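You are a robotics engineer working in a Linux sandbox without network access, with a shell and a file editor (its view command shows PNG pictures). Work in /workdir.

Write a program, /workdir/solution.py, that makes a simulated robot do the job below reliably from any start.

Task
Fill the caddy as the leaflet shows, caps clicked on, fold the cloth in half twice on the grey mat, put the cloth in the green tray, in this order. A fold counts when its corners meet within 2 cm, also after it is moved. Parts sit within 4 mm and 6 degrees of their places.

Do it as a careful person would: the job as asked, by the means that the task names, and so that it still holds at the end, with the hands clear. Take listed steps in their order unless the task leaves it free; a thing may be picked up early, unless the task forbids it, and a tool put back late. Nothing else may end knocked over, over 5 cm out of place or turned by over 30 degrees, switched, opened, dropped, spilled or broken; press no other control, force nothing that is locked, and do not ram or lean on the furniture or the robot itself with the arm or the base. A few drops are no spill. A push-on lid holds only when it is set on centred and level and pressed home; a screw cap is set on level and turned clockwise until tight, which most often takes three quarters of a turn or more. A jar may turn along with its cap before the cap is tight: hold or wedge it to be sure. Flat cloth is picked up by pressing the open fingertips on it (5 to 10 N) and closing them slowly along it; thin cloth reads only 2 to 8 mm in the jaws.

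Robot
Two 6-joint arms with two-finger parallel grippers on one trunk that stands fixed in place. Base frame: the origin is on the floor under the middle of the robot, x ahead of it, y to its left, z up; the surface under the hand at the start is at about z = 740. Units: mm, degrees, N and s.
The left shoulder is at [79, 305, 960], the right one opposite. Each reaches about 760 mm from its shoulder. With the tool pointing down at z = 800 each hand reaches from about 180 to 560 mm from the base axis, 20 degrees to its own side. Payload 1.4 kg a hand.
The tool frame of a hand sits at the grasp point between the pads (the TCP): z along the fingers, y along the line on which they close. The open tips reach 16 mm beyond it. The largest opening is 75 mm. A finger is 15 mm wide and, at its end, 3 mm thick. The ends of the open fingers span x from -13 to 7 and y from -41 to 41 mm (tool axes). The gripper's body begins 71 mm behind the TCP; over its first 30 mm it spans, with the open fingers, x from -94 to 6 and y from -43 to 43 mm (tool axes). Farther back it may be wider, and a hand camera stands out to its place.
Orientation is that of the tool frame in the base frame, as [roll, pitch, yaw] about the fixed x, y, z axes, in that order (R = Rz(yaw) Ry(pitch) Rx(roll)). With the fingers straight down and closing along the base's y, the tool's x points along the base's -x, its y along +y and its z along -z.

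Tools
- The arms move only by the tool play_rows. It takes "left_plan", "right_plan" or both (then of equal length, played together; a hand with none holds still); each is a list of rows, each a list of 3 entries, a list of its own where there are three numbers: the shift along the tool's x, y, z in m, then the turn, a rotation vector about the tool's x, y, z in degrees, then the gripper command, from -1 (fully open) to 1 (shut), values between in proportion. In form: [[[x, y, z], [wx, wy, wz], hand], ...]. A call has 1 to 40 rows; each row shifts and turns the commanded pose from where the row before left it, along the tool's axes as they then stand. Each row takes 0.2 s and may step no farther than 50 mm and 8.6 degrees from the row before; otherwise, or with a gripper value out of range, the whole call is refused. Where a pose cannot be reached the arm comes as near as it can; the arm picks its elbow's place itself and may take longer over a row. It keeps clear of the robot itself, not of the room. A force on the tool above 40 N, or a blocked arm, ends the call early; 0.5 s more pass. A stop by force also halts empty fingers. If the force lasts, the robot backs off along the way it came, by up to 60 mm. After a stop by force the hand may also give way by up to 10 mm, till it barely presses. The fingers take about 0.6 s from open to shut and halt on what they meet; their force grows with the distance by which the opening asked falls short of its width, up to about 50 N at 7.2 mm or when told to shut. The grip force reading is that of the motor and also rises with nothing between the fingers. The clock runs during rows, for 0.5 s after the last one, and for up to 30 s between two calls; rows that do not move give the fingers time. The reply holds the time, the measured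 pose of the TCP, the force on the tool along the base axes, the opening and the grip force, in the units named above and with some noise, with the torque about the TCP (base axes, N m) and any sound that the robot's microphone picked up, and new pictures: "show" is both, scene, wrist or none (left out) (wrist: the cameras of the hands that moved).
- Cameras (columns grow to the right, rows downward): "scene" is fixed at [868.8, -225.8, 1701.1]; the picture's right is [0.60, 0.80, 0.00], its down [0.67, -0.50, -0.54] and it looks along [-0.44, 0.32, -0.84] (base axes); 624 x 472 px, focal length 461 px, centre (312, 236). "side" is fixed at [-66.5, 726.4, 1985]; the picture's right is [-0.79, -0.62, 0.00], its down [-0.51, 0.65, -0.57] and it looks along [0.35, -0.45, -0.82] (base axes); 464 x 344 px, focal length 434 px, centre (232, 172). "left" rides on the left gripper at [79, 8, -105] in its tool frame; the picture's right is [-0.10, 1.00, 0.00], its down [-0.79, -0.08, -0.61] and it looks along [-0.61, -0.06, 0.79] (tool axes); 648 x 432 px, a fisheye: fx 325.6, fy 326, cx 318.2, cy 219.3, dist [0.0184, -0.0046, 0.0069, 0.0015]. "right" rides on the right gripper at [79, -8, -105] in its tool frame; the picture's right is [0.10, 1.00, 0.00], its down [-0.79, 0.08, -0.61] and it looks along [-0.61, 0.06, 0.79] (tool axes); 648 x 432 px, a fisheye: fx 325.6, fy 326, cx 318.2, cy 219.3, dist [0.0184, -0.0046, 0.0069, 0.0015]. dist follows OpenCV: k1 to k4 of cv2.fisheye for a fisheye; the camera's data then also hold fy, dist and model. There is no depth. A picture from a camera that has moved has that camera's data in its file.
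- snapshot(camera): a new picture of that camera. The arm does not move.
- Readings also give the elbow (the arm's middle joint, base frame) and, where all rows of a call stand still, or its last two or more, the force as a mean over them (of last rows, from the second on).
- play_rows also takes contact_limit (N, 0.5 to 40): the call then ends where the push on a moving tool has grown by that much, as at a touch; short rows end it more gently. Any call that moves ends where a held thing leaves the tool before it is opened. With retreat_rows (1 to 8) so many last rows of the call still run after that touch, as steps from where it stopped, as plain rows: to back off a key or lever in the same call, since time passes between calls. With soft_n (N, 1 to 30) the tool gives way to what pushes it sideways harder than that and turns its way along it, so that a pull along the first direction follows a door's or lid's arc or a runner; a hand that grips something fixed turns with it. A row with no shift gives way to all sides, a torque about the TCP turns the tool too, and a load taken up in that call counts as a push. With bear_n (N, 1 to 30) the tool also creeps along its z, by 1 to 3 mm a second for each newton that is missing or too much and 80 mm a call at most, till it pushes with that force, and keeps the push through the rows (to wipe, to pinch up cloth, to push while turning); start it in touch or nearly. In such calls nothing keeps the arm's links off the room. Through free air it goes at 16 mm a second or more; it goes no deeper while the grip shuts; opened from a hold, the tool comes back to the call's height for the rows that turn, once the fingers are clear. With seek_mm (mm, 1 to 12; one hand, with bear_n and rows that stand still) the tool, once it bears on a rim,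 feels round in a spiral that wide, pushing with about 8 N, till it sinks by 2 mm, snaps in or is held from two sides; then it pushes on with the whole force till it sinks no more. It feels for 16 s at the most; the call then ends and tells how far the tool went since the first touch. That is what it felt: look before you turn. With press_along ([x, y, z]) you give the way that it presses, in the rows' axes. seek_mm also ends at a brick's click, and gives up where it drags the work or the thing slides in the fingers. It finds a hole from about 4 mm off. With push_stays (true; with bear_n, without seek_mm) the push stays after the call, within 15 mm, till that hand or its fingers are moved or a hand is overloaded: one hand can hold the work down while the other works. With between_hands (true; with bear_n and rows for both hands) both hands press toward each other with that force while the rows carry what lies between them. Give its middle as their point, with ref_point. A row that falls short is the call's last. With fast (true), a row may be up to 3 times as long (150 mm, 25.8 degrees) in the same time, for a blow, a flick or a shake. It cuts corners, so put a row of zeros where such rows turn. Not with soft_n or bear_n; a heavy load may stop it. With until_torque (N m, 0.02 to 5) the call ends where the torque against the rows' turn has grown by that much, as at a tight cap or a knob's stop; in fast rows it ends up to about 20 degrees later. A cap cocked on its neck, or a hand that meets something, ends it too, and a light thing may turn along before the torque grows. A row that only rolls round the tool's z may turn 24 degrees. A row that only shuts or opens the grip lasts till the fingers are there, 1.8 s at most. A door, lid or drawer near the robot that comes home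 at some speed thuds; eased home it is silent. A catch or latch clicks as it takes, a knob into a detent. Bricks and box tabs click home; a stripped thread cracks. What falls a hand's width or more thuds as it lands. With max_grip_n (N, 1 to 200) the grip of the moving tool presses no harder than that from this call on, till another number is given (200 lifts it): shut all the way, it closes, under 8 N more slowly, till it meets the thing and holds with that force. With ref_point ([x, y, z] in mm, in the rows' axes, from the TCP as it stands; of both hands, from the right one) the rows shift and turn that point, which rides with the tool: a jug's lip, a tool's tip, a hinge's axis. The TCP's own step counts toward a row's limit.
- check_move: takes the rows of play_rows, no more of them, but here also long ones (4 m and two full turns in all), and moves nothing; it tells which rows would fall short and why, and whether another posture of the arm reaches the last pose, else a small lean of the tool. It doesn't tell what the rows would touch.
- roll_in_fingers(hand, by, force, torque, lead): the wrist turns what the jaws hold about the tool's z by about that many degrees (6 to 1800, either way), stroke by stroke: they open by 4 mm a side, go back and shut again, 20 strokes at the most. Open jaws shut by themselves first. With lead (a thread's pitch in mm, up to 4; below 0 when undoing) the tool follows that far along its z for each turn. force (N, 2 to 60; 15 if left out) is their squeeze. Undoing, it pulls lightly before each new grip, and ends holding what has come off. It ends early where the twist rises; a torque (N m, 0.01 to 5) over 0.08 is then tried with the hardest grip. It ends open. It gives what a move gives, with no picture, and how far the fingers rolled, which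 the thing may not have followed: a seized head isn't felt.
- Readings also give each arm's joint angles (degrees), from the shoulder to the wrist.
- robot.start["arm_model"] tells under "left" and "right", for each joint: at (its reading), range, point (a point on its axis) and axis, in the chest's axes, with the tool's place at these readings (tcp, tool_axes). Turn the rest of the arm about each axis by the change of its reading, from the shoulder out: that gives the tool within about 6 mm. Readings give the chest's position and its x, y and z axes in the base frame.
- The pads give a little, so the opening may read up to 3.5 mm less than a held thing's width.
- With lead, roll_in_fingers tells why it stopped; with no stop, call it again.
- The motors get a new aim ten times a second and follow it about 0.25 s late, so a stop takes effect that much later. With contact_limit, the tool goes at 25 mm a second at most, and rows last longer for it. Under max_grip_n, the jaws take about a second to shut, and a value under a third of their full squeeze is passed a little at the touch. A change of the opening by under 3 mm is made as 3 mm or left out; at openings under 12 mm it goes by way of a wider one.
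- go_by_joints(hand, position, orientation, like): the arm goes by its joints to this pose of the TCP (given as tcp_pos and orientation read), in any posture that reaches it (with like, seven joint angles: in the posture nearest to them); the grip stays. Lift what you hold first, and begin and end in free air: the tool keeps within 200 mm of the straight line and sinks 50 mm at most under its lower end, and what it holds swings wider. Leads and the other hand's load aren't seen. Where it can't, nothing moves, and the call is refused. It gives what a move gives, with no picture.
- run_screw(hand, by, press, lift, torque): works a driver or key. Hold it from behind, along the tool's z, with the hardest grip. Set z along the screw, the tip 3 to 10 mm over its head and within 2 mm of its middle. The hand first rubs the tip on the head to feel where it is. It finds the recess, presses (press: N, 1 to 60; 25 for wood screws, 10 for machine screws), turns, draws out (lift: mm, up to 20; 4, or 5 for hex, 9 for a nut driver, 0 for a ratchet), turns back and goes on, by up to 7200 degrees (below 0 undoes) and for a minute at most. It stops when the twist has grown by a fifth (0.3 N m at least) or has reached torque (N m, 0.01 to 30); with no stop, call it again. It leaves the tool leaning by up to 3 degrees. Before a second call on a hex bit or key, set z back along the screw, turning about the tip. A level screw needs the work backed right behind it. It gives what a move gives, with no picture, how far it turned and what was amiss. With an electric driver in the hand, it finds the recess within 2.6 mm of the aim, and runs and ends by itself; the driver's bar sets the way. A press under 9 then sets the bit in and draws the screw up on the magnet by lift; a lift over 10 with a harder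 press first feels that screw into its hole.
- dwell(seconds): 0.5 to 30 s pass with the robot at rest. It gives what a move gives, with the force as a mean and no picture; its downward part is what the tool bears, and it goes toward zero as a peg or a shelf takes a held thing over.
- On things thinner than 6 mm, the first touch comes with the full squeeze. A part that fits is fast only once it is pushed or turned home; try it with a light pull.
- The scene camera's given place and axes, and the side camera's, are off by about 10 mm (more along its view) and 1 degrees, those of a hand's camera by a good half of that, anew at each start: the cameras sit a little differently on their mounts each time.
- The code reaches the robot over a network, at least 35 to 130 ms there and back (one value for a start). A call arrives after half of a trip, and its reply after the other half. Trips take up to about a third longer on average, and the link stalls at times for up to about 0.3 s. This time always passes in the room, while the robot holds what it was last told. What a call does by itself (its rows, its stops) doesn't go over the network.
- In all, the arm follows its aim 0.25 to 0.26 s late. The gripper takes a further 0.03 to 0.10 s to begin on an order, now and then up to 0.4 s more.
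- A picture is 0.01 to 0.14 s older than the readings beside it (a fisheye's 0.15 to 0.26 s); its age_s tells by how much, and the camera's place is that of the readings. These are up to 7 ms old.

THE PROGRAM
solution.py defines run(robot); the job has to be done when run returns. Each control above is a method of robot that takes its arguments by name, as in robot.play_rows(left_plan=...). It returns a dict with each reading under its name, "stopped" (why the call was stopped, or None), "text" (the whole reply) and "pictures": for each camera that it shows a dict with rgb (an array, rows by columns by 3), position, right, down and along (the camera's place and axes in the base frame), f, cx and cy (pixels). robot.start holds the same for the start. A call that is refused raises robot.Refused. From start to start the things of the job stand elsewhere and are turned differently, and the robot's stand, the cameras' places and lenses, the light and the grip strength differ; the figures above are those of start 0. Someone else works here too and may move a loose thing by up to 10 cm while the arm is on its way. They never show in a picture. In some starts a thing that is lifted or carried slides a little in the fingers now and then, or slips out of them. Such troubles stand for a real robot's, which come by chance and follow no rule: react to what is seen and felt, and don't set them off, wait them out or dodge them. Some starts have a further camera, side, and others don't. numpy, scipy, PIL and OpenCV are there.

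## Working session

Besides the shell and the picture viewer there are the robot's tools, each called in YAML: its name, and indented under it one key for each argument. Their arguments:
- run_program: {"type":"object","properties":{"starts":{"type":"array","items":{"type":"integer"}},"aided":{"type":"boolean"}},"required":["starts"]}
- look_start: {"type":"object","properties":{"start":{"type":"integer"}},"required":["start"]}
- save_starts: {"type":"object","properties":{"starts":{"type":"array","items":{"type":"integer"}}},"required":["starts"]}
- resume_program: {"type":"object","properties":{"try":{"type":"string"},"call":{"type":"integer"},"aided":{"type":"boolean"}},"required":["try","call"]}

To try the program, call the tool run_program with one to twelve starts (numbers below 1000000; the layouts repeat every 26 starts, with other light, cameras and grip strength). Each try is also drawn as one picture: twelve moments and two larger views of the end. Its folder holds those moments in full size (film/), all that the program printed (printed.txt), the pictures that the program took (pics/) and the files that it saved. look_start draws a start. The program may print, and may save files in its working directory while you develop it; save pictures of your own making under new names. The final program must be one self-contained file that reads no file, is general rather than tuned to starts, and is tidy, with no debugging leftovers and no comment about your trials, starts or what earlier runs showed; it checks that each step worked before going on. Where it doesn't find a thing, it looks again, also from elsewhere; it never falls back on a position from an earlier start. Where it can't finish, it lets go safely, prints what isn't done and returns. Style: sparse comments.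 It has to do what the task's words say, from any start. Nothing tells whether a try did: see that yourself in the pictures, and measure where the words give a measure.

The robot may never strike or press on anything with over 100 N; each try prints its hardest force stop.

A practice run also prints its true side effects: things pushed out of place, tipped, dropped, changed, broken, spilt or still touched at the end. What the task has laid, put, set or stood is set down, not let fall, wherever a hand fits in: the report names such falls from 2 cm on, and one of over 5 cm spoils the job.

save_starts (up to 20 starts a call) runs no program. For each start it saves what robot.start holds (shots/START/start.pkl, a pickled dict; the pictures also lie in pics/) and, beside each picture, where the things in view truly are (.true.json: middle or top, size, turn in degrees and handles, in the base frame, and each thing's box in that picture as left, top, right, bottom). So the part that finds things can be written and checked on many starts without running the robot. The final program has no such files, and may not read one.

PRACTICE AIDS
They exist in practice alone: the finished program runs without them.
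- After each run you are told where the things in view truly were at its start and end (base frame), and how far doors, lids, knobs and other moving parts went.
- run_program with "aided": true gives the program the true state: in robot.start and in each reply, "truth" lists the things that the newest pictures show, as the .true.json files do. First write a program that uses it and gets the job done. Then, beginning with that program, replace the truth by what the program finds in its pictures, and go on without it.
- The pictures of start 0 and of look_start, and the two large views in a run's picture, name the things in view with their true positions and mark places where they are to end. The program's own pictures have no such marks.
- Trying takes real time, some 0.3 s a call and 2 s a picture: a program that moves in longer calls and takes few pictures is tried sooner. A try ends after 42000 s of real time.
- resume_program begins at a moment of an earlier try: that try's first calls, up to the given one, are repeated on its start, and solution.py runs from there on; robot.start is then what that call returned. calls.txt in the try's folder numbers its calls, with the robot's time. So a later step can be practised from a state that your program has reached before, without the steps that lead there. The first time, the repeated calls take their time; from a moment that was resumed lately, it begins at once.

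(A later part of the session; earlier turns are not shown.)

```bash
cd /workdir && wc -l src/*.py && cat src/j_hands.py
```

```text
   110 src/a_kin.py
   109 src/b_shapes.py
   148 src/c_arm.py
   184 src/d_view.py
   156 src/e_calib.py
   238 src/f_things.py
   146 src/g_motion.py
   107 src/h_survey.py
   196 src/i_plan.py
   348 src/j_hands.py
   165 src/k_caddy.py
   233 src/l_pinch.py
   399 src/m_cloth.py
    39 src/n_run.py
  2578 total
SIGHT = unit([-.3, 0, .95])
SQUEEZE = {MARKER: 30, CAP: 30, BOTTLE: 20, ERASER: 25, CADDY: 40}
TIPPED, SHY = 12., 3.3
END_FOR_END = Pose(CAP_LENGTH * UP, rot(1, 180))
ON_TABLE, IN_CADDY, UNMOVED = [6, 6, 1, .4, .4, 6], [1.5, 1.5, 1.5, 1.5, 1.5, 1], [.4, .4, .3, .2, .2, .3]
GRIPPED, SLID, TURNED, ASKEW = [1.5, .7, .6, .5, .8, .5], [5, .7, 5, 2, .3, 2], [4, .7, 2, 1, 5, 1], [5, 1, 5, 5, 5, 3]


class Hands(Planner):
    """Finds, takes and puts down rigid things."""

    def gaze(self, spot, distance=220., skip=(), along_=None, arms=None, near=None, unlike=()):
        """A picture of a spot: from above, or at a slant along a given direction; and not like earlier views."""
        draw = lambda low, high: self.chance.uniform(low, high, 4000)
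        for farthest, arm in product((1.7, 2.4), arms or self.arms):
            R = aim(draw(-130, 130), draw(-40, 65), draw(-40, 40))
            rays, far = R @ SIGHT, draw(farthest / 2, farthest)
            eyes = spot - (distance * far)[:, None] * rays
            q = arm.joints(Pose(eyes - R @ arm.mount.p, R))
            angle = 5 * (1 + rays[:, 2]) if along_ is None else 8 * np.abs(np.abs(rays @ along_) - .75)
            cost = (norm((q - arm.q) * EFFORT) / 70 if near is None else norm((q - near) * EFFORT) / 15) + 2 * far + angle
            cost += sum(8 * np.maximum(1 - norm(rays - unit(spot - view.pose.p)) / .7, 0) for view in unlike)
            good = np.nonzero((arm.slack(q) > 5) & (rays[:, 2] < -.45) & (q[:, 1] > -30))[0]
            good = good[np.argsort(cost[good])][:250]
            if len(good):
                if not self.other(arm).held:
                    self.park(self.other(arm))
                balls = arm.balls(q[good], OPEN, arm.load())
                good = good[(gap(self.obstacles(arm), balls) > 22) & (gap(self.other(arm).solids(), balls, 50) > 40)]
                sights = spot - rays[good, None] * np.arange(25., 300, 5)[:, None]
                cost[good] += np.interp(gap(self.scenery(skip), np.dstack([sights, np.zeros(sights.shape[:2])])), [2, 8, 14, 16], [16, 4, 4, 0])
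            if len(good):
                self.travel(arm, q[good[cost[good].argmin()]])
                if not arm.held:
                    arm.grip = -1.
                return self.look(arm)
        raise Stuck('no camera can be brought to look there')

    def blockers(self, thing, view):
        held = view.arm.held
        return self.scenery([thing]) + ([solid.at(view.tool * view.arm.hold) for solid in held.shape.solids] if held else [])

    def alike(self, thing):
        return [solid for other in self.markers + self.caps if other is not thing and other.colour == thing.colour for solid in other.solids()]

    def refit(self, thing, view, reaches=(14, 8, 4, 2), least=.5, hidden_counts=False):
        """Corrects the pose of a thing from a picture; tells whether it was seen there."""
        measure = lambda spread, reaches: fit(thing.shape, thing.pose, [view], spread, reaches, self.blockers(thing, view), about=thing.middle())
        pose, score = measure(IN_CADDY if thing.base else ON_TABLE, reaches)
        if thing is self.caddy and 0 <= score < .7:
            unmoved, doubt = measure(UNMOVED, (3, 2))
            log('   unmoved? %.2f / %.2f' % (doubt, score), pose.p - thing.pose.p)  # dev
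            if doubt > score - .15:
                pose, score = unmoved, max(score, doubt)
        self.note('refit', thing, pose, score)  # dev
        if thing.base and thing.shape is MARKER and norm((pose * Pose(MARKER.middle)).p[:2] - thing.middle()[:2]) > 4.3:
            return False
        if score > least:
            self.shift(thing, pose)
        return score > least or hidden_counts and score < 0

    def inspect(self, thing, unlike=()):
        return self.gaze(thing.middle(), 200., [thing], thing.pose.R[:, 2] if thing.shape is CAP else None, unlike=unlike)

    def find(self, thing):
        """Looks at a thing where it was last seen; failing that, ever wider around."""
        views, last = [], thing.pose and thing.middle()
        for _ in range(3 * bool(thing.pose)):
            views.append(self.inspect(thing, views))
            if self.refit(thing, views[-1], least=.6):
                return views[-1]
            self.locate(thing, views)
        sweeps = [(self.left, self.on_mat(0, 330), 8, 200), (self.left, self.on_mat(0, 100), 8, 200), (self.right, self.on_mat(0, -250), 8, 200)]
        for sweep in [(view.arm, last, 5, 90) for view in views[:1]] + sweeps[::-1 if thing is self.tray else 1]:
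            if self.locate(thing, self.tour(*sweep)) and self.refit(thing, view := self.inspect(thing)):
                return view
        raise Lost(f'the {thing.name} was not found')

    def facing(self, cap, view):
        """Above zero where the cap's pose starts at its open end, which looks dark."""
        eye = cap.pose.inv().carry(view.pose.p[None])[0]
        end = CAP_LENGTH * (eye[2] > CAP_LENGTH / 2)
        level = lambda points: sample(view.colour, view.pixels(cap.pose.carry(np.array(points, float)))).max(1) + .005
        centre = np.percentile(level(np.concatenate([circle(0, 0, end, radius, 8) for radius in (1.5, 3.5, 5.5)])), 15)
        ring, side = np.median(level(circle(0, 0, end, 8.8))), np.median(level([[*(10 * unit(eye[:2])), z] for z in range(8, 33, 6)]))
        log('   cap end %.2f ring %.2f side %.2f' % (centre, ring, side)); self.crop(view, cap.middle(), 'end')  # dev
        plain = np.clip(abs(unit(eye - end * UP)[2]) * 4 - 1, 0, 1)
        return plain * np.clip(np.log(centre / np.sqrt(ring * side) / .53), -.7, .7) * (1 if end else -1)

    def face_cap(self, cap, view):
        views, vote = [view], self.facing(cap, view)
        while abs(vote) < .3 and len(views) < 3:
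            views.append(self.inspect(cap, views))
            vote += self.facing(cap, views[-1]) if self.refit(cap, views[-1]) else 0
        if vote < 0:
            cap.pose = cap.pose * END_FOR_END

    def relax(self, arm):
        self.play({arm: np.linspace(arm.order, arm.q, 4)[1:]})
        arm.lead[:] = 0

    def take(self, thing, stance):
        arm, planned = stance.arm, thing.pose
        self.park(self.other(arm))
        self.grip(arm, stance.opening, 1)
        self.travel(arm, arm.joints(stance.tool.shifted(stance.way)))
        view = self.look(arm)
        self.crop(view, thing.middle(), 'pre')  # dev
        if not self.refit(thing, view, hidden_counts=True) or norm((thing.pose * planned.inv() * stance.tool).p - stance.tool.p) > 8:
            raise Stuck(f'the {thing.name} has moved')
        tool, way = thing.pose * planned.inv() * stance.tool, unit(stance.way)
        tool = Pose(tool.p, rot(2, bearing((tool.R @ stance.tool.R.T)[:, 0])) @ stance.tool.R)
        self.glide(arm, tool.shifted(22 * way))
        self.settle(arm, (tool * Pose(PAD)).p + 22 * way, PAD, 1.5)
        self.glide(arm, tool, 8)
        self.settle(arm, (tool * Pose(PAD)).p, PAD, 1., 2)
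        if norm((arm.tool() * Pose(PAD)).p - (tool * Pose(PAD)).p) > 6:
            self.relax(arm)
            self.withdraw(arm, stance.way)
            raise Stuck(f'the fingers met something beside the {thing.name}')
        self.grip(arm, 0, 1, max_grip_n=SQUEEZE[thing.shape])
        arm.held, arm.hold, arm.grasp, thing.base = thing, stance.hold, stance.hold, None
        log('   gripped', arm.opening, 'of', stance.width, 'miss', (tool.inv() * arm.tool()).p)  # dev
        if not -5 < arm.opening - stance.width < .4 * (stance.opening - stance.width):
            self.let_go(arm, stance.opening)
            self.withdraw(arm, stance.way)
            raise Stuck(f'the {thing.name} was missed')
        self.glide(arm, arm.tool().shifted(35 * UP), 10)

    def slides(self, arm, swings, lengths):
        """Poses into which the held thing may have turned and slid."""
        axis = arm.grasp.R[:, 0 if arm.held.shape is ERASER else 2]
        return [Pose(PAD, rot(1, swing)) * arm.grasp.shifted(length * axis - PAD) for swing in swings for length in lengths]

    def swing(self, arm):
        """By how much the held thing has turned between the fingers, as the other hand's camera sees it; None if it does not."""
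        thing, tool, other = arm.held, arm.tool(), self.other(arm)
        try:
            view = self.gaze((tool * arm.hold * Pose(thing.shape.middle)).p, along_=tool.R[:, 1], arms=[other])
        except Stuck:
            return None
        finally:
            self.park(other)
        measure = lambda start: fit(thing.shape, start, [view], [6, 3, 6, 2, 8, 2], (10, 6, 3, 2), arm.solids() + self.scenery(), tool, PAD)
        hold, score = max(map(measure, self.slides(arm, range(-36, 37, 12), (-10, 0, 10))), key=lambda found: found[1])
        log('   swing %.2f' % score, turn_of(hold.R @ arm.grasp.R.T), 'tilt %.0f true' % np.degrees(np.arccos((tool * hold).R[2, 2])), [t.get('tilt') for k, t in self.robot.truth.items() if 'bottle' in k]); self.crop(view, tool.p, 'swing')  # dev
        return turn_of(hold.R @ arm.grasp.R.T)[1] if score > .5 else None

    def check_hold(self, arm, view, doubtful=False):
        """Measures how the thing lies in the fingers, where it may have slid or turned."""
        thing = arm.held
        if arm.opening < 9:
            raise Slipped(thing.name)

        def measure(start, spread):
            spread, reaches = (ASKEW, (20, 12, 8, 5, 3, 2)) if thing.shape is ERASER else (spread, (8, 5, 3, 2))
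            hold, score = fit(thing.shape, start, [view], spread, reaches, frame=view.tool, about=PAD, alike=self.alike(thing))
            return hold, score, score - norm((hold * arm.grasp.inv() * Pose(PAD)).p - PAD) / 80 - norm(turn_of(hold.R @ arm.grasp.R.T)) / 100

        hold, score, _ = measure(arm.grasp, GRIPPED)
        if thing.shape is ERASER and score < .9:
            hold, score = max((hold, score), measure(arm.hold, GRIPPED)[:2], key=lambda found: found[1])
        swing = self.swing(arm) if thing.shape is BOTTLE and (doubtful or score < .65) else None
        turned = swing is not None and abs(swing) > 3
        if turned or 0 <= score < .65:
            swings, spread = ((0, -12, 12, -25, 25), TURNED) if swing is None else ([swing], SLID)
            slid, better, _ = max((measure(start, spread) for start in self.slides(arm, swings, (0, -7, 7, -14, 14))), key=lambda found: found[2])
            log('   slid? %.2f -> %.2f' % (score, better))  # dev
            if turned or better > max(score + .15, .6):
                arm.grasp, arm.hold, hold, score = slid, slid, slid, better
        log('   hold %.2f' % score, (hold * arm.grasp.inv() * Pose(PAD)).p - PAD, turn_of(hold.R @ arm.grasp.R.T), arm.opening)  # dev
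        if score > .4:
            arm.hold = hold

    def let_go(self, arm, opening):
        self.grip(arm, opening, 3)
        arm.held.pose, arm.held = arm.tool() * arm.hold, None

    def withdraw(self, arm, way):
        """Takes the empty hand away; near the limits of its joints it may turn a little."""
        goal = arm.tool().shifted(way)
        if arm.slack(arm.line(goal, 12)).min() >= -1:
            return self.glide(arm, goal, 12)
        for _ in range(5):
            self.nudge(arm, way / 5, PAD)

    def align(self, arm, base, target, within):
        """Brings the held thing to a pose that is given relative to a base, watching both; fails if the base has gone."""
        for _ in range(5):
            view = self.look(arm)
            self.crop(view, (base.pose * target).p, 'put')  # dev
            self.check_hold(arm, view)
            if view.sees((base.pose * target).carry(np.array([[0, 0, -12.]])))[0] and not self.refit(base, view, (8, 4, 2), .35, True):
                return False
            now, goal = arm.tool() * arm.hold, base.pose * target
            miss, skew = goal.p - now.p, norm(turn_of(now.R.T @ goal.R))
            log('   miss', miss, 'skew %.1f' % skew)  # dev
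            if skew > 7:
                return False
            if norm(miss[:2]) < 2 * within and abs(miss[2]) < 4 and skew < 2:
                self.settle(arm, goal.p, arm.hold.p, within)
                break
            if skew > 1.5 or norm(miss) > 15:
                self.glide(arm, goal.shifted(2 * UP) * arm.hold.inv(), 10)
            self.settle(arm, goal.p, arm.hold.p, within)
        return True

    def slant(self, arm, entry):
        """The side to which a round thing can best be tipped over its hole, so that one edge of it dips in."""
        sides = rot(2, np.arange(0, 360, 30))[..., 0]
        tools = Pose(entry.p, turn(TIPPED * np.cross(UP, sides)) @ entry.R) * arm.hold.inv()
        q = np.array([arm.joints(tools.shifted(shift)) for shift in (14 * UP - 4 * sides, 3 * sides - 10 * UP)])
        room = gap(self.surroundings(arm, []), arm.balls(np.nan_to_num(q), arm.opening), 12.).min(0)
        return sides[np.argmax(np.minimum(room, 2 * arm.slack(q).min(0)) - 12 * tools.R[:, 2, 2] + self.chance.uniform(0, 1, len(sides)))]

    def entry(self, arm, seat, goal):
        """The pose from which the held thing is felt into its seat, and the side on which it then touches the wall."""
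        shape, side, R = arm.held.shape, 0 * UP, goal.R
        if shape in (MARKER, BOTTLE):
            side = self.slant(arm, goal.shifted(seat.depth * UP))
            R = turn(TIPPED * np.cross(UP, side)) @ R
        if shape is ERASER:
            side = -seat.frame().R[:, 1]
        pose = Pose(goal.p - SHY * side, R)
        return pose.shifted((seat.mouth() + 4.5 - shape.bottom(pose)) * UP), side

    def leaving(self, arm, seat):
        options = self.leaves(arm, arm.held, seat, Holds(stack([arm.hold]), [arm.opening + 1], [0]))
        log('   put cost %.0f' % options.cost.min(), self.desc(options.stance(0, options.cost.argmin())))  # dev
        return options.stance(0, options.cost.argmin()) if np.isfinite(options.cost.min()) else None

    def lower(self, arm, goal, height, leeway=10., shift=0.):
        """Brings the held thing upright to a height over its goal; sideways it stays where it is, within a leeway."""
        off = ((arm.tool() * arm.hold).p + shift - goal.p) * [1, 1, 0]
        self.glide(arm, goal.shifted(off * leeway / max(norm(off), leeway, .01) + height * UP) * arm.hold.inv(), 5, False)
        log('   lowered', (arm.tool() * arm.hold).p - goal.p)  # dev

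    def set_down(self, arm, seat):
        """Puts the held thing on the table."""
        thing = arm.held
        self.check_hold(arm, self.look(arm), True)
        raised = (Seat(None, list(seat.poses().shifted(height * UP)), 0, seat.costs) for height in (0, 4, 9, 15))
        stance = next(filter(None, (self.leaving(arm, seat) for seat in raised)), None)
        if not stance:
            raise Stuck(f'the {thing.name} cannot be put down as it is held')
        goal = stance.tool * arm.hold
        self.travel(arm, arm.joints(stance.tool.shifted(28 * UP)))
        self.settle(arm, goal.p + 24 * UP, arm.hold.p, 2, 2)
        self.lower(arm, goal, -2)
        self.relax(arm)
        self.let_go(arm, stance.opening + 1)
        thing.pose = goal.shifted((TABLE - thing.shape.bottom(goal)) * UP)
        self.withdraw(arm, stance.way)

    def enter(self, arm, seat, side, goal):
        """Feels the held thing into its seat; tells whether it went in."""
        shifts = [-8 * UP, 7 * side - 3 * UP, -5 * UP] if side.any() else [-14 * UP]
        across = np.cross(UP, side) if side.any() else arm.tool().R[:, 1]
        for k, shift in enumerate(shifts + [6 * across - UP, -12 * across - UP, 6 * across - 2 * UP]):
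            self.push(arm, shift, arm.hold.p)
            stray = ((arm.tool() * arm.hold).p - goal.p + SHY * side) * [1, 1, 0]
            if k == 0 and side.any() and norm(stray) > 1.8:
                log('   stray', stray)  # dev
                self.push(arm, -stray - UP, arm.hold.p)
            now = arm.tool() * arm.hold
            log('   dip', now.p - goal.p, '%.1f' % (seat.mouth() - arm.held.shape.bottom(now)))  # dev
            if k >= len(shifts) - 1 and arm.held.shape.bottom(now) < seat.mouth() - 5.5:
                break
        else:
            return False
        tipped = arm.held.shape in (MARKER, BOTTLE)
        if tipped:
            self.lower(arm, goal, max(now.p[2] - 4 - goal.p[2], 0), 2.5, -1.5 * side)
        if arm.held.shape is ERASER and k >= len(shifts):
            self.lower(arm, goal, now.p[2] + 1 - goal.p[2], 10, 6 * side)
        for leeway in (2.5 if tipped else 10, 0):
            self.lower(arm, goal, -1, leeway)
            if arm.held.shape is ERASER:
                self.push(arm, 3 * side, arm.hold.p)
                log('   wall', (arm.tool() * arm.hold).p - goal.p)  # dev
            if (arm.tool() * arm.hold).p[2] < goal.p[2] + 8:
                return True
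        return False

    def insert(self, arm, seat):
        """Brings the held thing into a seat in the caddy and lets go of it there."""
        thing, base, sure, stance, misses = arm.held, seat.base, False, None, 0
        for _ in range(6):
            stance = self.leaving(arm, seat) or sure and stance
            if not stance or misses > 1 + (thing.shape is not CAP):
                break
            goal = stance.tool * stance.hold
            entry, side = self.entry(arm, seat, goal)
            place, entry = base.pose.inv() * goal, base.pose.inv() * entry
            hover = lambda: arm.joints((base.pose * entry).shifted(5 * UP) * arm.hold.inv())
            if not sure:
                view = self.gaze([*goal.p[:2], seat.mouth()], 170., [base], arms=[arm], near=hover())
                self.crop(view, base.middle(), 'base')  # dev
                self.check_hold(arm, view, K('doubt', False))
                if not self.refit(base, view):
                    self.find(self.caddy)
                    continue
            if arm.slack(hover()) < 0:
                continue
            self.travel(arm, hover())
            sure, snaps = self.align(arm, base, entry, .8), self.snaps
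            if sure and self.enter(arm, seat, side, base.pose * place):
                self.crop(self.look(arm), goal.p, 'seated')  # dev
                thing.clicked = thing.shape is CAP and self.press(arm, snaps)
                self.relax(arm)
                self.let_go(arm, stance.opening + 1)
                if base.base:
                    base.pose = self.seat(base).poses()[0]
                thing.pose, thing.base = base.pose * seat.places[0], base
                return self.withdraw(arm, stance.way)
            misses += sure
            self.relax(arm)
            self.lift(arm, seat.mouth() + 10)
            if sure and thing.shape is BOTTLE:
                self.check_hold(arm, self.look(arm), True)
        raise Stuck(f'the {thing.name} does not go in')

    def lift(self, arm, level):
        """Lifts the held thing straight up till it clears a level."""
        height = level - arm.held.shape.bottom(arm.tool() * arm.hold)
        if height > 1:
            self.nudge(arm, height * UP, arm.hold.p, int(height / 7) + 1)

    def put(self, arm, seat):
        (self.insert if seat.base else self.set_down)(arm, seat)

    def press(self, arm, snaps):
        """Presses the held cap home, ever harder; tells whether more than so many snaps have been heard."""
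        with suppress(Halted):
            self.grip(arm, 0, 1, max_grip_n=200)
            for force in range(6, 34, 3):
                self.play({arm: np.linspace(arm.order, self.bearing_on(arm, -force * UP, arm.hold.p), 4)[1:]})
                log('   press', force, (arm.tool() * arm.hold).p, arm.force, self.snaps - snaps)  # dev
                if self.snaps > snaps:
                    break
        return self.snaps > snaps

    def push(self, arm, shift, point, rows=3):
        """Adds a shift to what the strong joints are told, whatever holds the tool back."""
        change = np.r_[np.linalg.solve(arm.levers(point)[:, :3], shift), 0, 0, 0]
        lead = np.where(np.abs(change) > .025, np.sign(change), arm.lead)
        start, arm.lead = arm.order + STICTION * (lead - arm.lead), lead
        self.play({arm: start + np.outer(np.arange(1, rows + 1) / rows, change)})
```

```bash
cd /workdir && cat src/f_things.py && cat src/i_plan.py
```

```text
INKS = ('black', 'blue', 'red', 'green')
HUES = {'red': (1, 11), 'orange': (24, 9), 'yellow': (46, 9), 'green': (137, 25), 'blue': (226, 7.5), 'cloth': (214, 14)}
HOLES = {ink: np.array([-66. + 44 * k, 30., 46.]) for k, ink in enumerate(INKS)}
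FLOOR, DECK, HOLE_DEPTH = 4., 20., 40.
POCKET, RING = np.array([-27., -20., FLOOR]), np.array([61., -20., FLOOR])
MARKER_LENGTH, CAP_LENGTH, CAP_SEAT = 128., 40., 100.
BLOOM = .5
RACK_BARS = (16, 27), (75, 88)


def painted(outline):
    """Edges that show from wherever they can be seen."""
    return np.concatenate([outline, outline[:, 2:], -outline[:, 2:]], 1)


def creases(points, tangent, one, other):
    """Edges that show only as the silhouette between two faces."""
    return np.stack(np.broadcast_arrays(points, tangent, one + other, one, other), -2).reshape(-1, 5, 3)


def lathe(profile, ends):
    """Edges of a coloured piece of revolution; each end is 'free' or borders on 'white'."""
    out, step = rot(2, np.arange(48) * 7.5)[..., 0], rot(2, 3.75)
    z, r = np.array(profile, float).T
    sides = [unit(out * (z[k + 1] - z[k]) - UP * (r[k + 1] - r[k])) for k in range(len(z) - 1)]
    edges = []
    for k, side in enumerate(sides):
        a, b = out * r[k] + UP * z[k], out * r[k + 1] + UP * z[k + 1]
        n = int((z[k + 1] - z[k]) / 2)
        edges += [creases(a + (b - a) * (i + .5) / n, unit(b - a), side @ step, side @ step.T) for i in range(n)]
    for k, sign in ((0, -1), (-1, 1)):
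        points, tangent, away = (out * r[k] + UP * z[k])[::2], np.cross(UP, out)[::2], sign * UP
        if ends[k] == 'free':
            edges.append(creases(points, tangent, sides[k][::2], away))
        elif ends[k] == 'white':
            edges.append(painted(np.stack(np.broadcast_arrays(points, tangent, away), 1)))
    return np.concatenate(edges)


def brick(x, y, z0, z1, radius=0.):
    """Edges of a box, rounded by a radius."""
    x, y, z0, z1 = x - radius, y - radius, z0 + radius, z1 - radius
    lines = [(*np.moveaxis(rim(rectangle(-x, x, -y, y, z), 4), 1, 0), face) for z, face in ((z0, -UP), (z1, UP))]
    lines += [(np.linspace([a * x, b * y, z0 + 2], [a * x, b * y, z1 - 2], 6), UP, *np.diag([a, b, 0.])[:2]) for a, b in product((1, -1), (1, -1))]
    facet = lambda points, tangent, one, other: creases(points + radius * unit(one + other), tangent, one, other)
    return np.concatenate([facet(points, tangent, unit(k * one + (3 - k) * other), unit((k + 1) * one + (2 - k) * other))
                           for points, tangent, one, other in lines for k in range(3)])


def beads(z0, z1, radius):
    return np.array([[0, 0, z, radius] for z in np.linspace(z0 + radius, z1 - radius, int((z1 - z0) / radius))])


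class Shape:
    def __init__(self, edges, solids, balls, contrast='dullness'):
        self.edges, self.solids, self.balls, self.contrast = edges, solids, balls, contrast
        self.middle = (balls[:, :3].min(0) + balls[:, :3].max(0)) / 2

    def bottom(self, pose):
        return min(solid.at(pose).bottom() for solid in self.solids)

    def outline(self, eye):
        sight = eye - self.edges[:, 0]
        return self.edges[np.sum(sight * self.edges[:, 3], 1) * np.sum(sight * self.edges[:, 4], 1) < 0, :3]


MARKER = Shape(np.r_[lathe([(0, 8.5), (21.5, 8.5)], ('free', 'white')), lathe([(79.5, 8.6), (99, 8.6)], ('white', None)),
                     lathe([(102, 7), (110, 7), (121, 3)], (None, None))],
               [rod(0, 100, 8.5), rod(100, 113, 7), rod(113, MARKER_LENGTH, 4)], np.r_[beads(0, 112, 9), beads(110, MARKER_LENGTH, 5)])
CAP = Shape(lathe([(.4, 10), (CAP_LENGTH - .4, 10)], ('free', 'free')), [rod(.4, CAP_LENGTH - .4, 10)], beads(0, CAP_LENGTH, 10))
BOTTLE = Shape(lathe([(0, 18.25), (76, 18.25), (87, 10.3)], ('free', None)), [rod(0, 82, 18.25), rod(82, 102, 11), rod(102, 117, 7)],
               np.r_[beads(0, 90, 18.25), beads(88, 117, 10)])
ERASER = Shape(brick(55, 22.4, 3.2, 30, 3), [box(-54.5, 54.5, -22.2, 22.2, 0, 30)],
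               np.array([[x, y, 15.5, 15.5] for x in np.linspace(-42, 42, 6) for y in (-9, 9)]), 'pallor')
CADDY = Shape(painted(np.concatenate([rim(circle(*hole, 9.5, 16), 9) for hole in HOLES.values()] + [
    rim(rectangle(-90, 90, 10, 50, 46), 5, -1), rim(circle(*RING[:2], DECK, 20.3), 9), rim(rectangle(-84, 30, -44.5, 4.5, DECK), 5),
    rim(rectangle(-90, 90, -50, 40, DECK), 5, -1)])),
    [box(-90, 90, 10, 50, 0, 46), box(-90, 90, -50, 10, 0, DECK)],
    np.array([[x, y, 20., 20.] for x in np.linspace(-75, 75, 7) for y in (-34, 0, 34)]))
TRAY = Shape(brick(101, 101, 0, 30), [box(97, 102, -102, 102, 0, 30).at(flat(0, 0, 0, yaw)) for yaw in (0, 90, 180, 270)], np.array([[0, 0, 15., 15.]]))


class Thing:
    def __init__(self, name, shape, colour=None):
        self.name, self.shape, self.colour = name, shape, colour
        self.pose = self.base = None
        self.clicked, self.failures = False, 0

    def middle(self):
        return (self.pose * Pose(self.shape.middle)).p

    def solids(self):
        return [solid.at(self.pose) for solid in self.shape.solids] if self.pose else []


def hidden(points, eye, solids, margin):
    rays = points[:, None] + unit(eye - points)[:, None] * np.arange(2., 150, 3)[:, None]
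    return gap(solids, np.dstack([rays, np.zeros(rays.shape[:2])]), 3.) < margin


def fit(shape, pose, views, spread, reaches=(8, 4, 2), others=(), frame=Pose(), about=None, alike=()):
    """Moves a shape onto its edges in the views; returns its pose and the share of its outline that was found, -1 if none is in sight.

    Edges are left out where other solids hide them, or where solids of a like colour stand behind them."""
    x, spread, about = np.zeros(7), np.r_[spread, BLOOM], pose.p if about is None else about
    moved = lambda x: Pose(about + x[:3], turn(x[3:6])) * pose.shifted(-about)
    reaches, spare = list(reaches), 3
    while reaches:
        reach, terms, expected = reaches[0], [], 0
        for view in views:
            where = frame * moved(x)
            eye = where.inv().carry(view.pose.p[None])[0]
            outline = shape.outline(eye)
            outline = outline[view.sees(where.carry(outline[:, 0])) & ~hidden(outline[:, 0], eye, shape.solids, -.7)]
            points = where.carry(outline[:, 0])
            outline = outline[~hidden(points, view.pose.p, others, 2) & ~hidden(points, 2 * points - view.pose.p, alike, 2)]
            if len(outline):
                uv, normal, strength = view.edges(placed(outline, where), reach, shape.contrast)
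                good = strength > .025
                terms.append((view, outline[good, 0], uv[good], normal[good], np.minimum(strength[good] / .12, 1)))
                expected += len(outline)
        if expected < 12:
            return pose, -1.
        misses = lambda x: np.concatenate([np.sum((view.pixels((frame * moved(x)).carry(points)) - uv) * normal, 1) + x[6]
                                           for view, points, uv, normal, _ in terms])
        trust, before = np.concatenate([term[-1] for term in terms]), misses(x)
        for leeway in (.6 * reach, .4 * reach, .3 * reach):
            miss = misses(x)
            weight = trust / (1 + (miss / leeway) ** 2) / .7
            J = np.stack([misses(x + 1e-3 * e) - miss for e in np.eye(7)], 1) * weight[:, None] / 1e-3
            x -= np.linalg.solve(J.T @ J + np.diag(spread ** -2), J.T @ (weight * miss) + x / spread ** 2)
        if spare and np.sum(np.abs(misses(x) - before) > .5 * reach) > .2 * expected:
            spare -= 1
        else:
            reaches.pop(0)
    return moved(x), float(np.sum(np.abs(misses(x)) < 1.2) / expected)


def tint(colour, name):
    """How surely pixels have that colour, from 0 to 1; NaN stays."""
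    if name == 'black':
        return np.clip((.48 - colour.max(-1)) * 7, 0, 1) * np.clip((.16 - np.ptp(colour, axis=-1)) * 15, 0, 1)
    if name == 'white':
        return np.clip((colour.min(-1) - .55) * 6, 0, 1) * np.clip((.2 - np.ptp(colour, axis=-1)) * 12, 0, 1)
    hsv = cv2.cvtColor(np.float32(np.nan_to_num(colour)).reshape(-1, 1, 3), cv2.COLOR_RGB2HSV).reshape(colour.shape)
    hue, width = HUES[name]
    return np.clip(3.5 - 3 * np.abs(wrap(hsv[..., 0] - hue)) / width, 0, 1) * np.clip((hsv[..., 1] - .22) * 7, 0, 1) + 0 * colour[..., 0]


def patch(x, y, x0, x1, half):
    return (x >= x0) & (x <= x1) & (np.abs(y) <= half)


def lying(x, y, z, yaw):
    return Pose([x, y, z], rot(2, yaw) @ rot(1, 90))


def guesses(thing, views, grid, filled, quorum, count=3):
    """Likely poses of a thing on the table, from the colours that a quorum of the views shows; filled names the caddy's markers."""
    def evidence(z, name=thing.colour):
        return consensus(tint(grid.layers(views, z), name), 1 - quorum)

    def blob(x0, x1, half, fringe=7):
        return lambda x, y: share(patch(x, y, x0, x1, half)) - .7 * share(
            patch(x, y, x0 - 2 * fringe, x1 + 2 * fringe, half + 2 * fringe) & ~patch(x, y, x0 - fringe, x1 + fringe, half + fringe))

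    def best(terms, yaws, apart=15):
        return [peak[1:] for peak in grid.peaks(*grid.search(terms, yaws), count, apart) if peak[0] > .3]

    if thing.shape is MARKER:
        terms = [(evidence(TABLE + 12), 80, lambda x, y: .4 * share(patch(x, y, -62, -43, 7)) + .4 * share(patch(x, y, 20, 42, 7))
                  + .2 * share(patch(x, y, 42, 58, 4)) - .7 * share(patch(x, y, -34, 12, 8)) - .4 * share(patch(x, y, 48, 64, 14) & (np.abs(y) > 8))),
                 (evidence(TABLE + 14, 'white') - 1, 80, lambda x, y: .4 * share(patch(x, y, -34, 12, 5)))]
        return [lying(x, y, TABLE + 12, yaw) * Pose(-64 * UP) for x, y, yaw in best(terms, np.arange(0, 360, 5))]
    if thing.shape in (CAP, BOTTLE):
        radius, length = (10, CAP_LENGTH) if thing.shape is CAP else (18.25, 80)
        disc = lambda x, y: (share(np.hypot(x, y) < radius) - .5 * share(np.abs(np.hypot(x, y) - radius - 9) < 6)) / 3
        standing = best([(evidence(TABLE + z * length), 40, disc) for z in (.1, .5, .9)], [0])
        fallen = best([(evidence(TABLE + radius), length + 10, blob(-length / 2, length / 2, radius))], np.arange(0, 180, 7.5))
        return [flat(x, y, TABLE) for x, y, _ in standing] + [lying(x, y, TABLE + radius, yaw + flip) * Pose(-length / 2 * UP)
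                                                              for x, y, yaw in fallen for flip in (0, 180)[:1 + (thing.shape is BOTTLE)]]
    if thing.shape is ERASER:
        return [flat(x, y, TABLE, yaw) for x, y, yaw in best([(evidence(TABLE + 30), 90, blob(-55, 55, 22.5, 6))], np.arange(0, 180, 4))]
    if thing.shape is TRAY:
        return [flat(x, y, TABLE, yaw) for x, y, yaw in best([(evidence(TABLE + 18), 190, blob(-101, 101, 101, 14))], np.arange(-45, 45, 5))]
    hole = lambda ink: lambda x, y: share(np.hypot(x - HOLES[ink][0], y) < 8) / 4
    block = lambda x, y: share(patch(x, y, -88, 88, 18) & (np.hypot(wrap(x + 22, 44), y) > 12))
    light = 1.4 * consensus(grid.layers(views, TABLE + 46).min(-1))
    terms = [(evidence(TABLE + 96, ink) - 1 if ink in filled else -light, 80, hole(ink)) for ink in INKS]
    rows = best(terms + [(light, 95, block)], np.arange(0, 360 if filled else 180, 2), 12)
    return [flat(x, y, TABLE, yaw + flip) * Pose([0, -30, 0]) for x, y, yaw in rows for flip in (0, 180)]


def boards(points, chance):
    """Solids for the leaning leaflets, from the points that were measured on them."""
    found = []
    while len(points) >= 8:
        triples = points[chance.integers(len(points), size=(1500, 3))]
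        normals = unit(np.cross(triples[:, 1] - triples[:, 0], triples[:, 2] - triples[:, 0]))
        on = (np.abs(np.sum((points - triples[:, :1]) * normals[:, None], -1)) < 3) & (np.abs(np.abs(normals[:, 2:]) - .5) < .3)
        on &= norm(points - triples[:, :1]) < 480
        on = on[on.sum(1).argmax()]
        if on.sum() < 8:
            break
        middle = points[on].mean(0)
        normal = np.linalg.svd(points[on] - middle)[2][2]
        normal *= np.sign(normal[2])
        level = unit(np.cross(UP, normal))
        face = Pose(middle, np.c_[level, np.cross(normal, level), normal])
        across, foot = (points[on] - middle) @ level, (TABLE - middle[2]) / face.R[2, 1]
        spare = max((440 - np.ptp(across)) / 2, 20)
        found.append(box(across.min() - spare, across.max() + spare, foot, foot + 340, -120, 2).at(face))
        points = points[found[-1].distance(points) > 15]
    return found


def cloth_outline(views, grid, z):
    """Points round the cloth as seen from above, if it lies at that height; and which of them border on the unseen."""
    layers = tint(grid.layers(views, z), 'cloth')
    blue = np.uint8(cv2.GaussianBlur(np.float32(consensus(layers, 1.)), (3, 3), 0) > .5)
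    blue = cv2.morphologyEx(blue, cv2.MORPH_OPEN, np.ones((3, 3), np.uint8))
    contour = max(cv2.findContours(blue, cv2.RETR_EXTERNAL, cv2.CHAIN_APPROX_NONE)[0], key=cv2.contourArea, default=None)
    if contour is None or cv2.contourArea(contour) * grid.step ** 2 < 5000:
        raise Stuck('the cloth was not found')
    unseen = cv2.dilate(np.uint8(np.isnan(layers).all(0)), np.ones((5, 5), np.uint8))
    return grid.corner + grid.step * contour[:, 0, ::-1], unseen[contour[:, 0, 1], contour[:, 0, 0]] > 0


def area(polygon):
    x, y = polygon[..., 0], polygon[..., 1]
    return np.sum(x * np.roll(y, -1, -1) - y * np.roll(x, -1, -1), -1) / 2


def corners_of(outline):
    """The four points of an outline that enclose the most, anticlockwise."""
    hull = cv2.approxPolyDP(cv2.convexHull(np.float32(outline)), 1., True)[:, 0]
    fours = hull[list(combinations(range(len(hull)), 4))]
    return np.float64(fours[area(fours).argmax()])
PAD = np.array([.75, 0, 9])
HOPELESS = 100.
SPINS = Pose(np.zeros(3), rot(2, np.arange(0, 360, 10)))
HALF_TURNS = Pose(np.zeros(3), rot(2, np.array([0, 180])))
CORNERS = np.array([[-5.5, 0, 16, 0], [7, 0, 16, 0], [-62, 0, -38, 0], [-88, 0, -49, 0], [79, 0, -105, 18]])


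def stack(poses):
    return Pose([pose.p for pose in poses], [pose.R for pose in poses])


class Holds:
    """Poses of a thing in the tool's frame, with the width between the jaws and how poor each hold is."""

    def __init__(self, pose, width, cost):
        self.pose, self.width, self.cost = pose, np.array(width, float), np.array(cost, float)

    def __getitem__(self, index):
        return Holds(self.pose[index], self.width[index], self.cost[index])

    def across(self):
        return np.abs(self.pose.R[..., 1, 2]) < .5


def holds_on(shape, stations, ends=(), rolls=(0,)):
    """Holds across a thing at stations (x, y, z, width, cost), and by its two ends."""
    rows = [(*station, depth, roll, swing) for station in stations for depth in (7, 10, 13) for roll in rolls for swing in range(0, 360, 6)]
    rows += [(*station, depth, 90, swing) for station in ends for depth in (9, 13) for swing in (0, 3, 7)]
    rows = np.array(rows, float)
    width, cost, depth, roll, swing = rows[:, 3:].T
    R = rot(1, swing) @ rot(0, roll)
    pose = Pose(PAD + np.outer(depth - PAD[2], UP) - (R @ rows[:, :3, None])[..., 0], R)
    body = hand_balls('left', OPEN)
    free = gap(shape.solids, carry_balls(pose.inv(), body[body[:, 3] > 0])) > 8
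    return Holds(pose, width, cost + np.interp(depth, [7, 10, 13], [0, 1, 5]))[free]


HOLDS = {MARKER: holds_on(MARKER, [(0, 0, 46, 18, 1), (0, 0, 60, 18, 0), (0, 0, 96, 17.3, 2), (0, 0, 105, 14, 4)]),
         CAP: holds_on(CAP, [(0, 0, 11, 20, 2), (0, 0, 20, 20, 0), (0, 0, 29, 20, .5)], [(0, 0, 20, 39.5, 1)]),
         BOTTLE: holds_on(BOTTLE, [(0, 0, 48, 36.5, 0), (0, 0, 66, 36.5, 0), (0, 0, 95, 22, 5)]),
         ERASER: holds_on(ERASER, [(x, 0, 22, 44.5, abs(x) / 20) for x in (-45, -30, -15, 0, 15, 30, 45)]),
         CADDY: holds_on(CADDY, [(x, 30, 36, 40, abs(x) / 20) for x in (-44, 0, 44)], rolls=(0, 180))}
RESTS = {MARKER: [lying(-64, 0, 9, 0)], CAP: [lying(-20, 0, 10, 0)] * 2 + [Pose()], BOTTLE: [Pose()], ERASER: [Pose()]}
SKEWS = {CAP: [(yaw, 0) for yaw in (-15, 15, -28, 28)], MARKER: [(-12, 0), (12, 0)], BOTTLE: [], CADDY: [(0, -10), (0, 10), (0, -18), (0, 18)],
         ERASER: [(yaw, lean) for yaw in (0, -15, 15) for lean in (0, -10, 10, -18, 18)][1:]}


class Seat:
    """Where a thing belongs: poses relative to a base, how poor each is, and how deep the thing is sunk."""

    def __init__(self, base, places, depth, costs=0.):
        self.base, self.places, self.depth, self.costs = base, stack(places), depth, costs

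    def frame(self):
        return self.base.pose if self.base else Pose()

    def poses(self):
        return self.frame() * self.places

    def mouth(self):
        return self.poses().p[0, 2] + self.depth


class Stance:
    """Where a hand takes or leaves a thing, and the way by which the empty hand comes or goes."""

    def __init__(self, arm, holds, opening, tool, way):
        self.arm, self.hold, self.width, self.opening, self.tool, self.way = arm, holds.pose, float(holds.width), opening, tool, way


class Options:
    """The costs of an arm having a thing at each of some poses, for each of some holds.

    A skew (yaw, lean) sets the jaws at a slant; they straighten the thing as they close."""

    def __init__(self, arm, shape, poses, holds, solids, spare, lift, skew=(0, 0)):
        self.arm, self.holds, self.skew = arm, holds, np.hypot(*skew)
        self.spare = spare + self.skew / 2
        twins = {ERASER: HALF_TURNS, CADDY: HALF_TURNS[:1]}.get(shape, SPINS)
        pads = (poses[:, None] * twins[None] * (holds.pose.inv() * Pose(PAD))[:, None, None])[...]
        slant = rot(2, skew[0]) @ turn(skew[1] * poses.R[:, :, 0])
        self.tools = Pose(pads.p - .2 * abs(skew[1]) * UP, slant[:, None] @ pads.R) * Pose(-PAD)
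        low = carry_balls(self.tools, CORNERS)
        index = np.nonzero((self.tools.R[..., 2, 2] < .1) & ((low[..., 2] - low[..., 3]).min(-1) > TABLE - 2))
        cost, tools = np.full(self.tools.R.shape[:3], np.inf), self.tools[index]
        balls = carry_balls(poses, shape.balls)
        above = (balls[..., 2] + balls[..., 3]).max(-1)[index[1]] - tools.p[:, 2]
        rise = UP - tools.R[..., 1] * tools.R[:, 2:, 1]
        ways = np.where(above[:, None] < 25, (above[:, None] + 42) * unit(rise), (50 + 35 * tools.R[:, 2:, 2] ** 2) * -tools.R[..., 2])
        reach = np.min([arm.slack(arm.joints(tools.shifted(shift))) for shift in (0, lift * UP, ways)], 0)
        clear = np.where(reach > 1.5, 14., -1)
        for shift in (0 * ways, ways / 2, 0 * ways + lift * UP, ways, ways / 4, 0 * ways + lift / 2 * UP):
            for width in np.unique(holds.width):
                left = np.nonzero((clear > 1.5) & (holds.width[index[0]] == width))[0]
                for part in np.array_split(left, len(left) // 1500 + 1):
                    balls = arm.balls(np.nan_to_num(arm.joints(tools[part].shifted(shift[part]))), width + self.spare)
                    balls[..., 3] += 4 * (balls[..., 3] > 0)
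                    clear[part] = np.minimum(clear[part], gap(solids, balls, 14.))
        if self.skew:
            room = lambda poses: gap(solids[2:], carry_balls(poses, shape.balls), 1.)
            clear[room(tools * holds.pose[index[0]]) < 2 * min(room(poses).min(), -1)] = -1
        cost[index] = np.where(clear > 1.5, 30 / np.maximum(clear, 1) + 40 / (np.clip(reach, 0, 25) + 2), np.inf)
        self.ways = np.zeros(cost.shape + (3,))
        self.ways[index] = ways
        self.cost, self.spin = cost.min(2) + self.skew / 2, cost.argmin(2)

    def stance(self, hold, pose):
        index = hold, pose, self.spin[hold, pose]
        return Stance(self.arm, self.holds[hold], self.holds.width[hold] + self.spare, self.tools[index], self.ways[index])


class Planner(Survey):
    """Chooses how to take hold of things and where to put them down."""

    def surroundings(self, arm, skip):
        """What a hand must keep off at close quarters; the fingertips may graze the table."""
        return [box(-2000, 2000, -2000, 2000, 0, TABLE - 4), box(-MAT_HALF, MAT_HALF, -MAT_HALF, MAT_HALF, -50, -4).at(self.mat)
                ] + self.obstacles(arm, skip)[1:]

    def options(self, arm, thing, poses, holds, spare=13, lift=35, skew=(0, 0)):
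        return Options(arm, thing.shape, poses, holds, self.surroundings(arm, [thing]), spare, lift, skew)

    def takes(self, thing):
        """Ways to take a thing where it is; slanted ones only where square ones are poor."""
        holds, poses, spare = HOLDS[thing.shape], stack([thing.pose]), 7 if thing.base else 13
        found = [self.options(arm, thing, poses, holds, spare) for arm in self.arms]
        if min((options.cost[:, 0] + holds.cost).min() for options in found) > 15:
            found += [self.options(arm, thing, poses, holds, spare, skew=skew) for arm in self.arms for skew in SKEWS[thing.shape]]
        return [options for options in found if np.isfinite(options.cost).any()]

    def leaves(self, arm, thing, seat, holds):
        options = self.options(arm, thing, seat.poses(), holds, 5, max(seat.depth + 10, 30))
        options.cost = np.where(holds.across()[:, None] | (seat.base is None), options.cost + seat.costs, np.inf)
        return options

    def clearings(self, thing, seat):
        """Places on the bare table to put a thing down, with the cost of bringing it to its seat from there."""
        draw = lambda low, high: self.chance.uniform(low, high, 1500)
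        rests = RESTS[thing.shape]
        kinds = np.arange(1500) % len(rests)
        poses = self.mat * Pose(np.c_[draw(-190, 120), draw(MAT_HALF + 25, 490), draw(-2, -2)], rot(2, draw(0, 360))) * stack(rests)[kinds]
        balls = carry_balls(poses, thing.shape.balls)
        edge = carry_balls(self.mat.inv() * poses, thing.shape.balls)
        room = gap(self.fixtures[1:] + self.scenery([thing]), balls, 40.)
        room[((edge[..., 1] - edge[..., 3]).min(1) < MAT_HALF + 8) | (edge[..., 0].min(1) < -200)] = 0
        best = np.concatenate([np.argsort(-room * (kinds == k), kind='stable')[:36 // len(rests)] for k in range(len(rests))])
        poses, onward, holds = poses[best], np.full(36, np.inf), HOLDS[thing.shape]
        for arm in self.arms:
            cost = self.leaves(arm, thing, seat, holds).cost.min(1) + holds.cost + 6 * (arm is self.right)
            few = self.some(cost)
            onward = np.r_[[onward], self.options(arm, thing, poses, holds[few]).cost + cost[few, None]].min(0)
        return Seat(None, list(poses), 0, np.where(room[best] > 10, onward, np.inf))

    def some(self, cost, count=50):
        return np.argsort(cost + self.chance.uniform(0, 5, len(cost)))[:min(np.isfinite(cost).sum(), count)]

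    def choose(self, thing, takes, seat):
        """The cost and stance of the best take from which the thing can go straight to the seat."""
        best, holds = (np.inf, None), HOLDS[thing.shape]
        jams = thing.shape is ERASER and seat.base is not None
        for arm in self.arms:
            mine = [options for options in takes if options.arm is arm]
            if mine:
                first = np.array([options.cost[:, 0] + jams * options.skew for options in mine]) + holds.cost + 6 * (arm is self.right)
                first += self.chance.uniform(0, 8 * thing.failures, first.shape)
                few = self.some(first.min(0), 50 if len(seat.places.p) > 30 else 400)
                cost = first.min(0)[few] + self.leaves(arm, thing, seat, holds[few]).cost.min(1)
                if cost.min() < best[0]:
                    hold = few[cost.argmin()]
                    best = cost.min(), mine[first[:, hold].argmin()].stance(hold, 0)
        return best

    def plan(self, thing, seat):
        """How to take a thing, and where to bring it: to its seat, or to where it can be taken better."""
        takes = self.takes(thing)
        cost, stance = self.choose(thing, takes, seat)
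        if cost > 32 - 6 * thing.failures and takes and thing.shape in RESTS:
            clearing = self.clearings(thing, seat)
            detour = self.choose(thing, takes, clearing)
            if detour[0] < cost:
                (cost, stance), seat = detour, clearing
        self.plan_cost = cost  # dev
        if stance is None:
            raise Stuck(f'no hand can bring the {thing.name} to its place')
        return stance, seat

    def seat(self, thing):
        if thing.shape is MARKER:
            return Seat(self.caddy, [Pose(HOLES[thing.colour] - HOLE_DEPTH * UP)], HOLE_DEPTH)
        if thing.shape is CAP:
            return Seat(self.markers[INKS.index(thing.colour)], [Pose(CAP_SEAT * UP)], MARKER_LENGTH - CAP_SEAT)
        if thing.shape is BOTTLE:
            return Seat(self.caddy, [Pose(RING)], DECK - FLOOR)
        leans, heights = np.array([(lean, height) for lean in (0, 6, 11, 16, 22) for height in (0, 4, 8)]).T
        return Seat(self.caddy, [Pose(POCKET + (height + 22 * np.sin(np.radians(lean))) * UP, rot(0, lean))
                                 for lean, height in zip(leans, heights)], DECK - FLOOR, leans / 6 + heights / 4)
```

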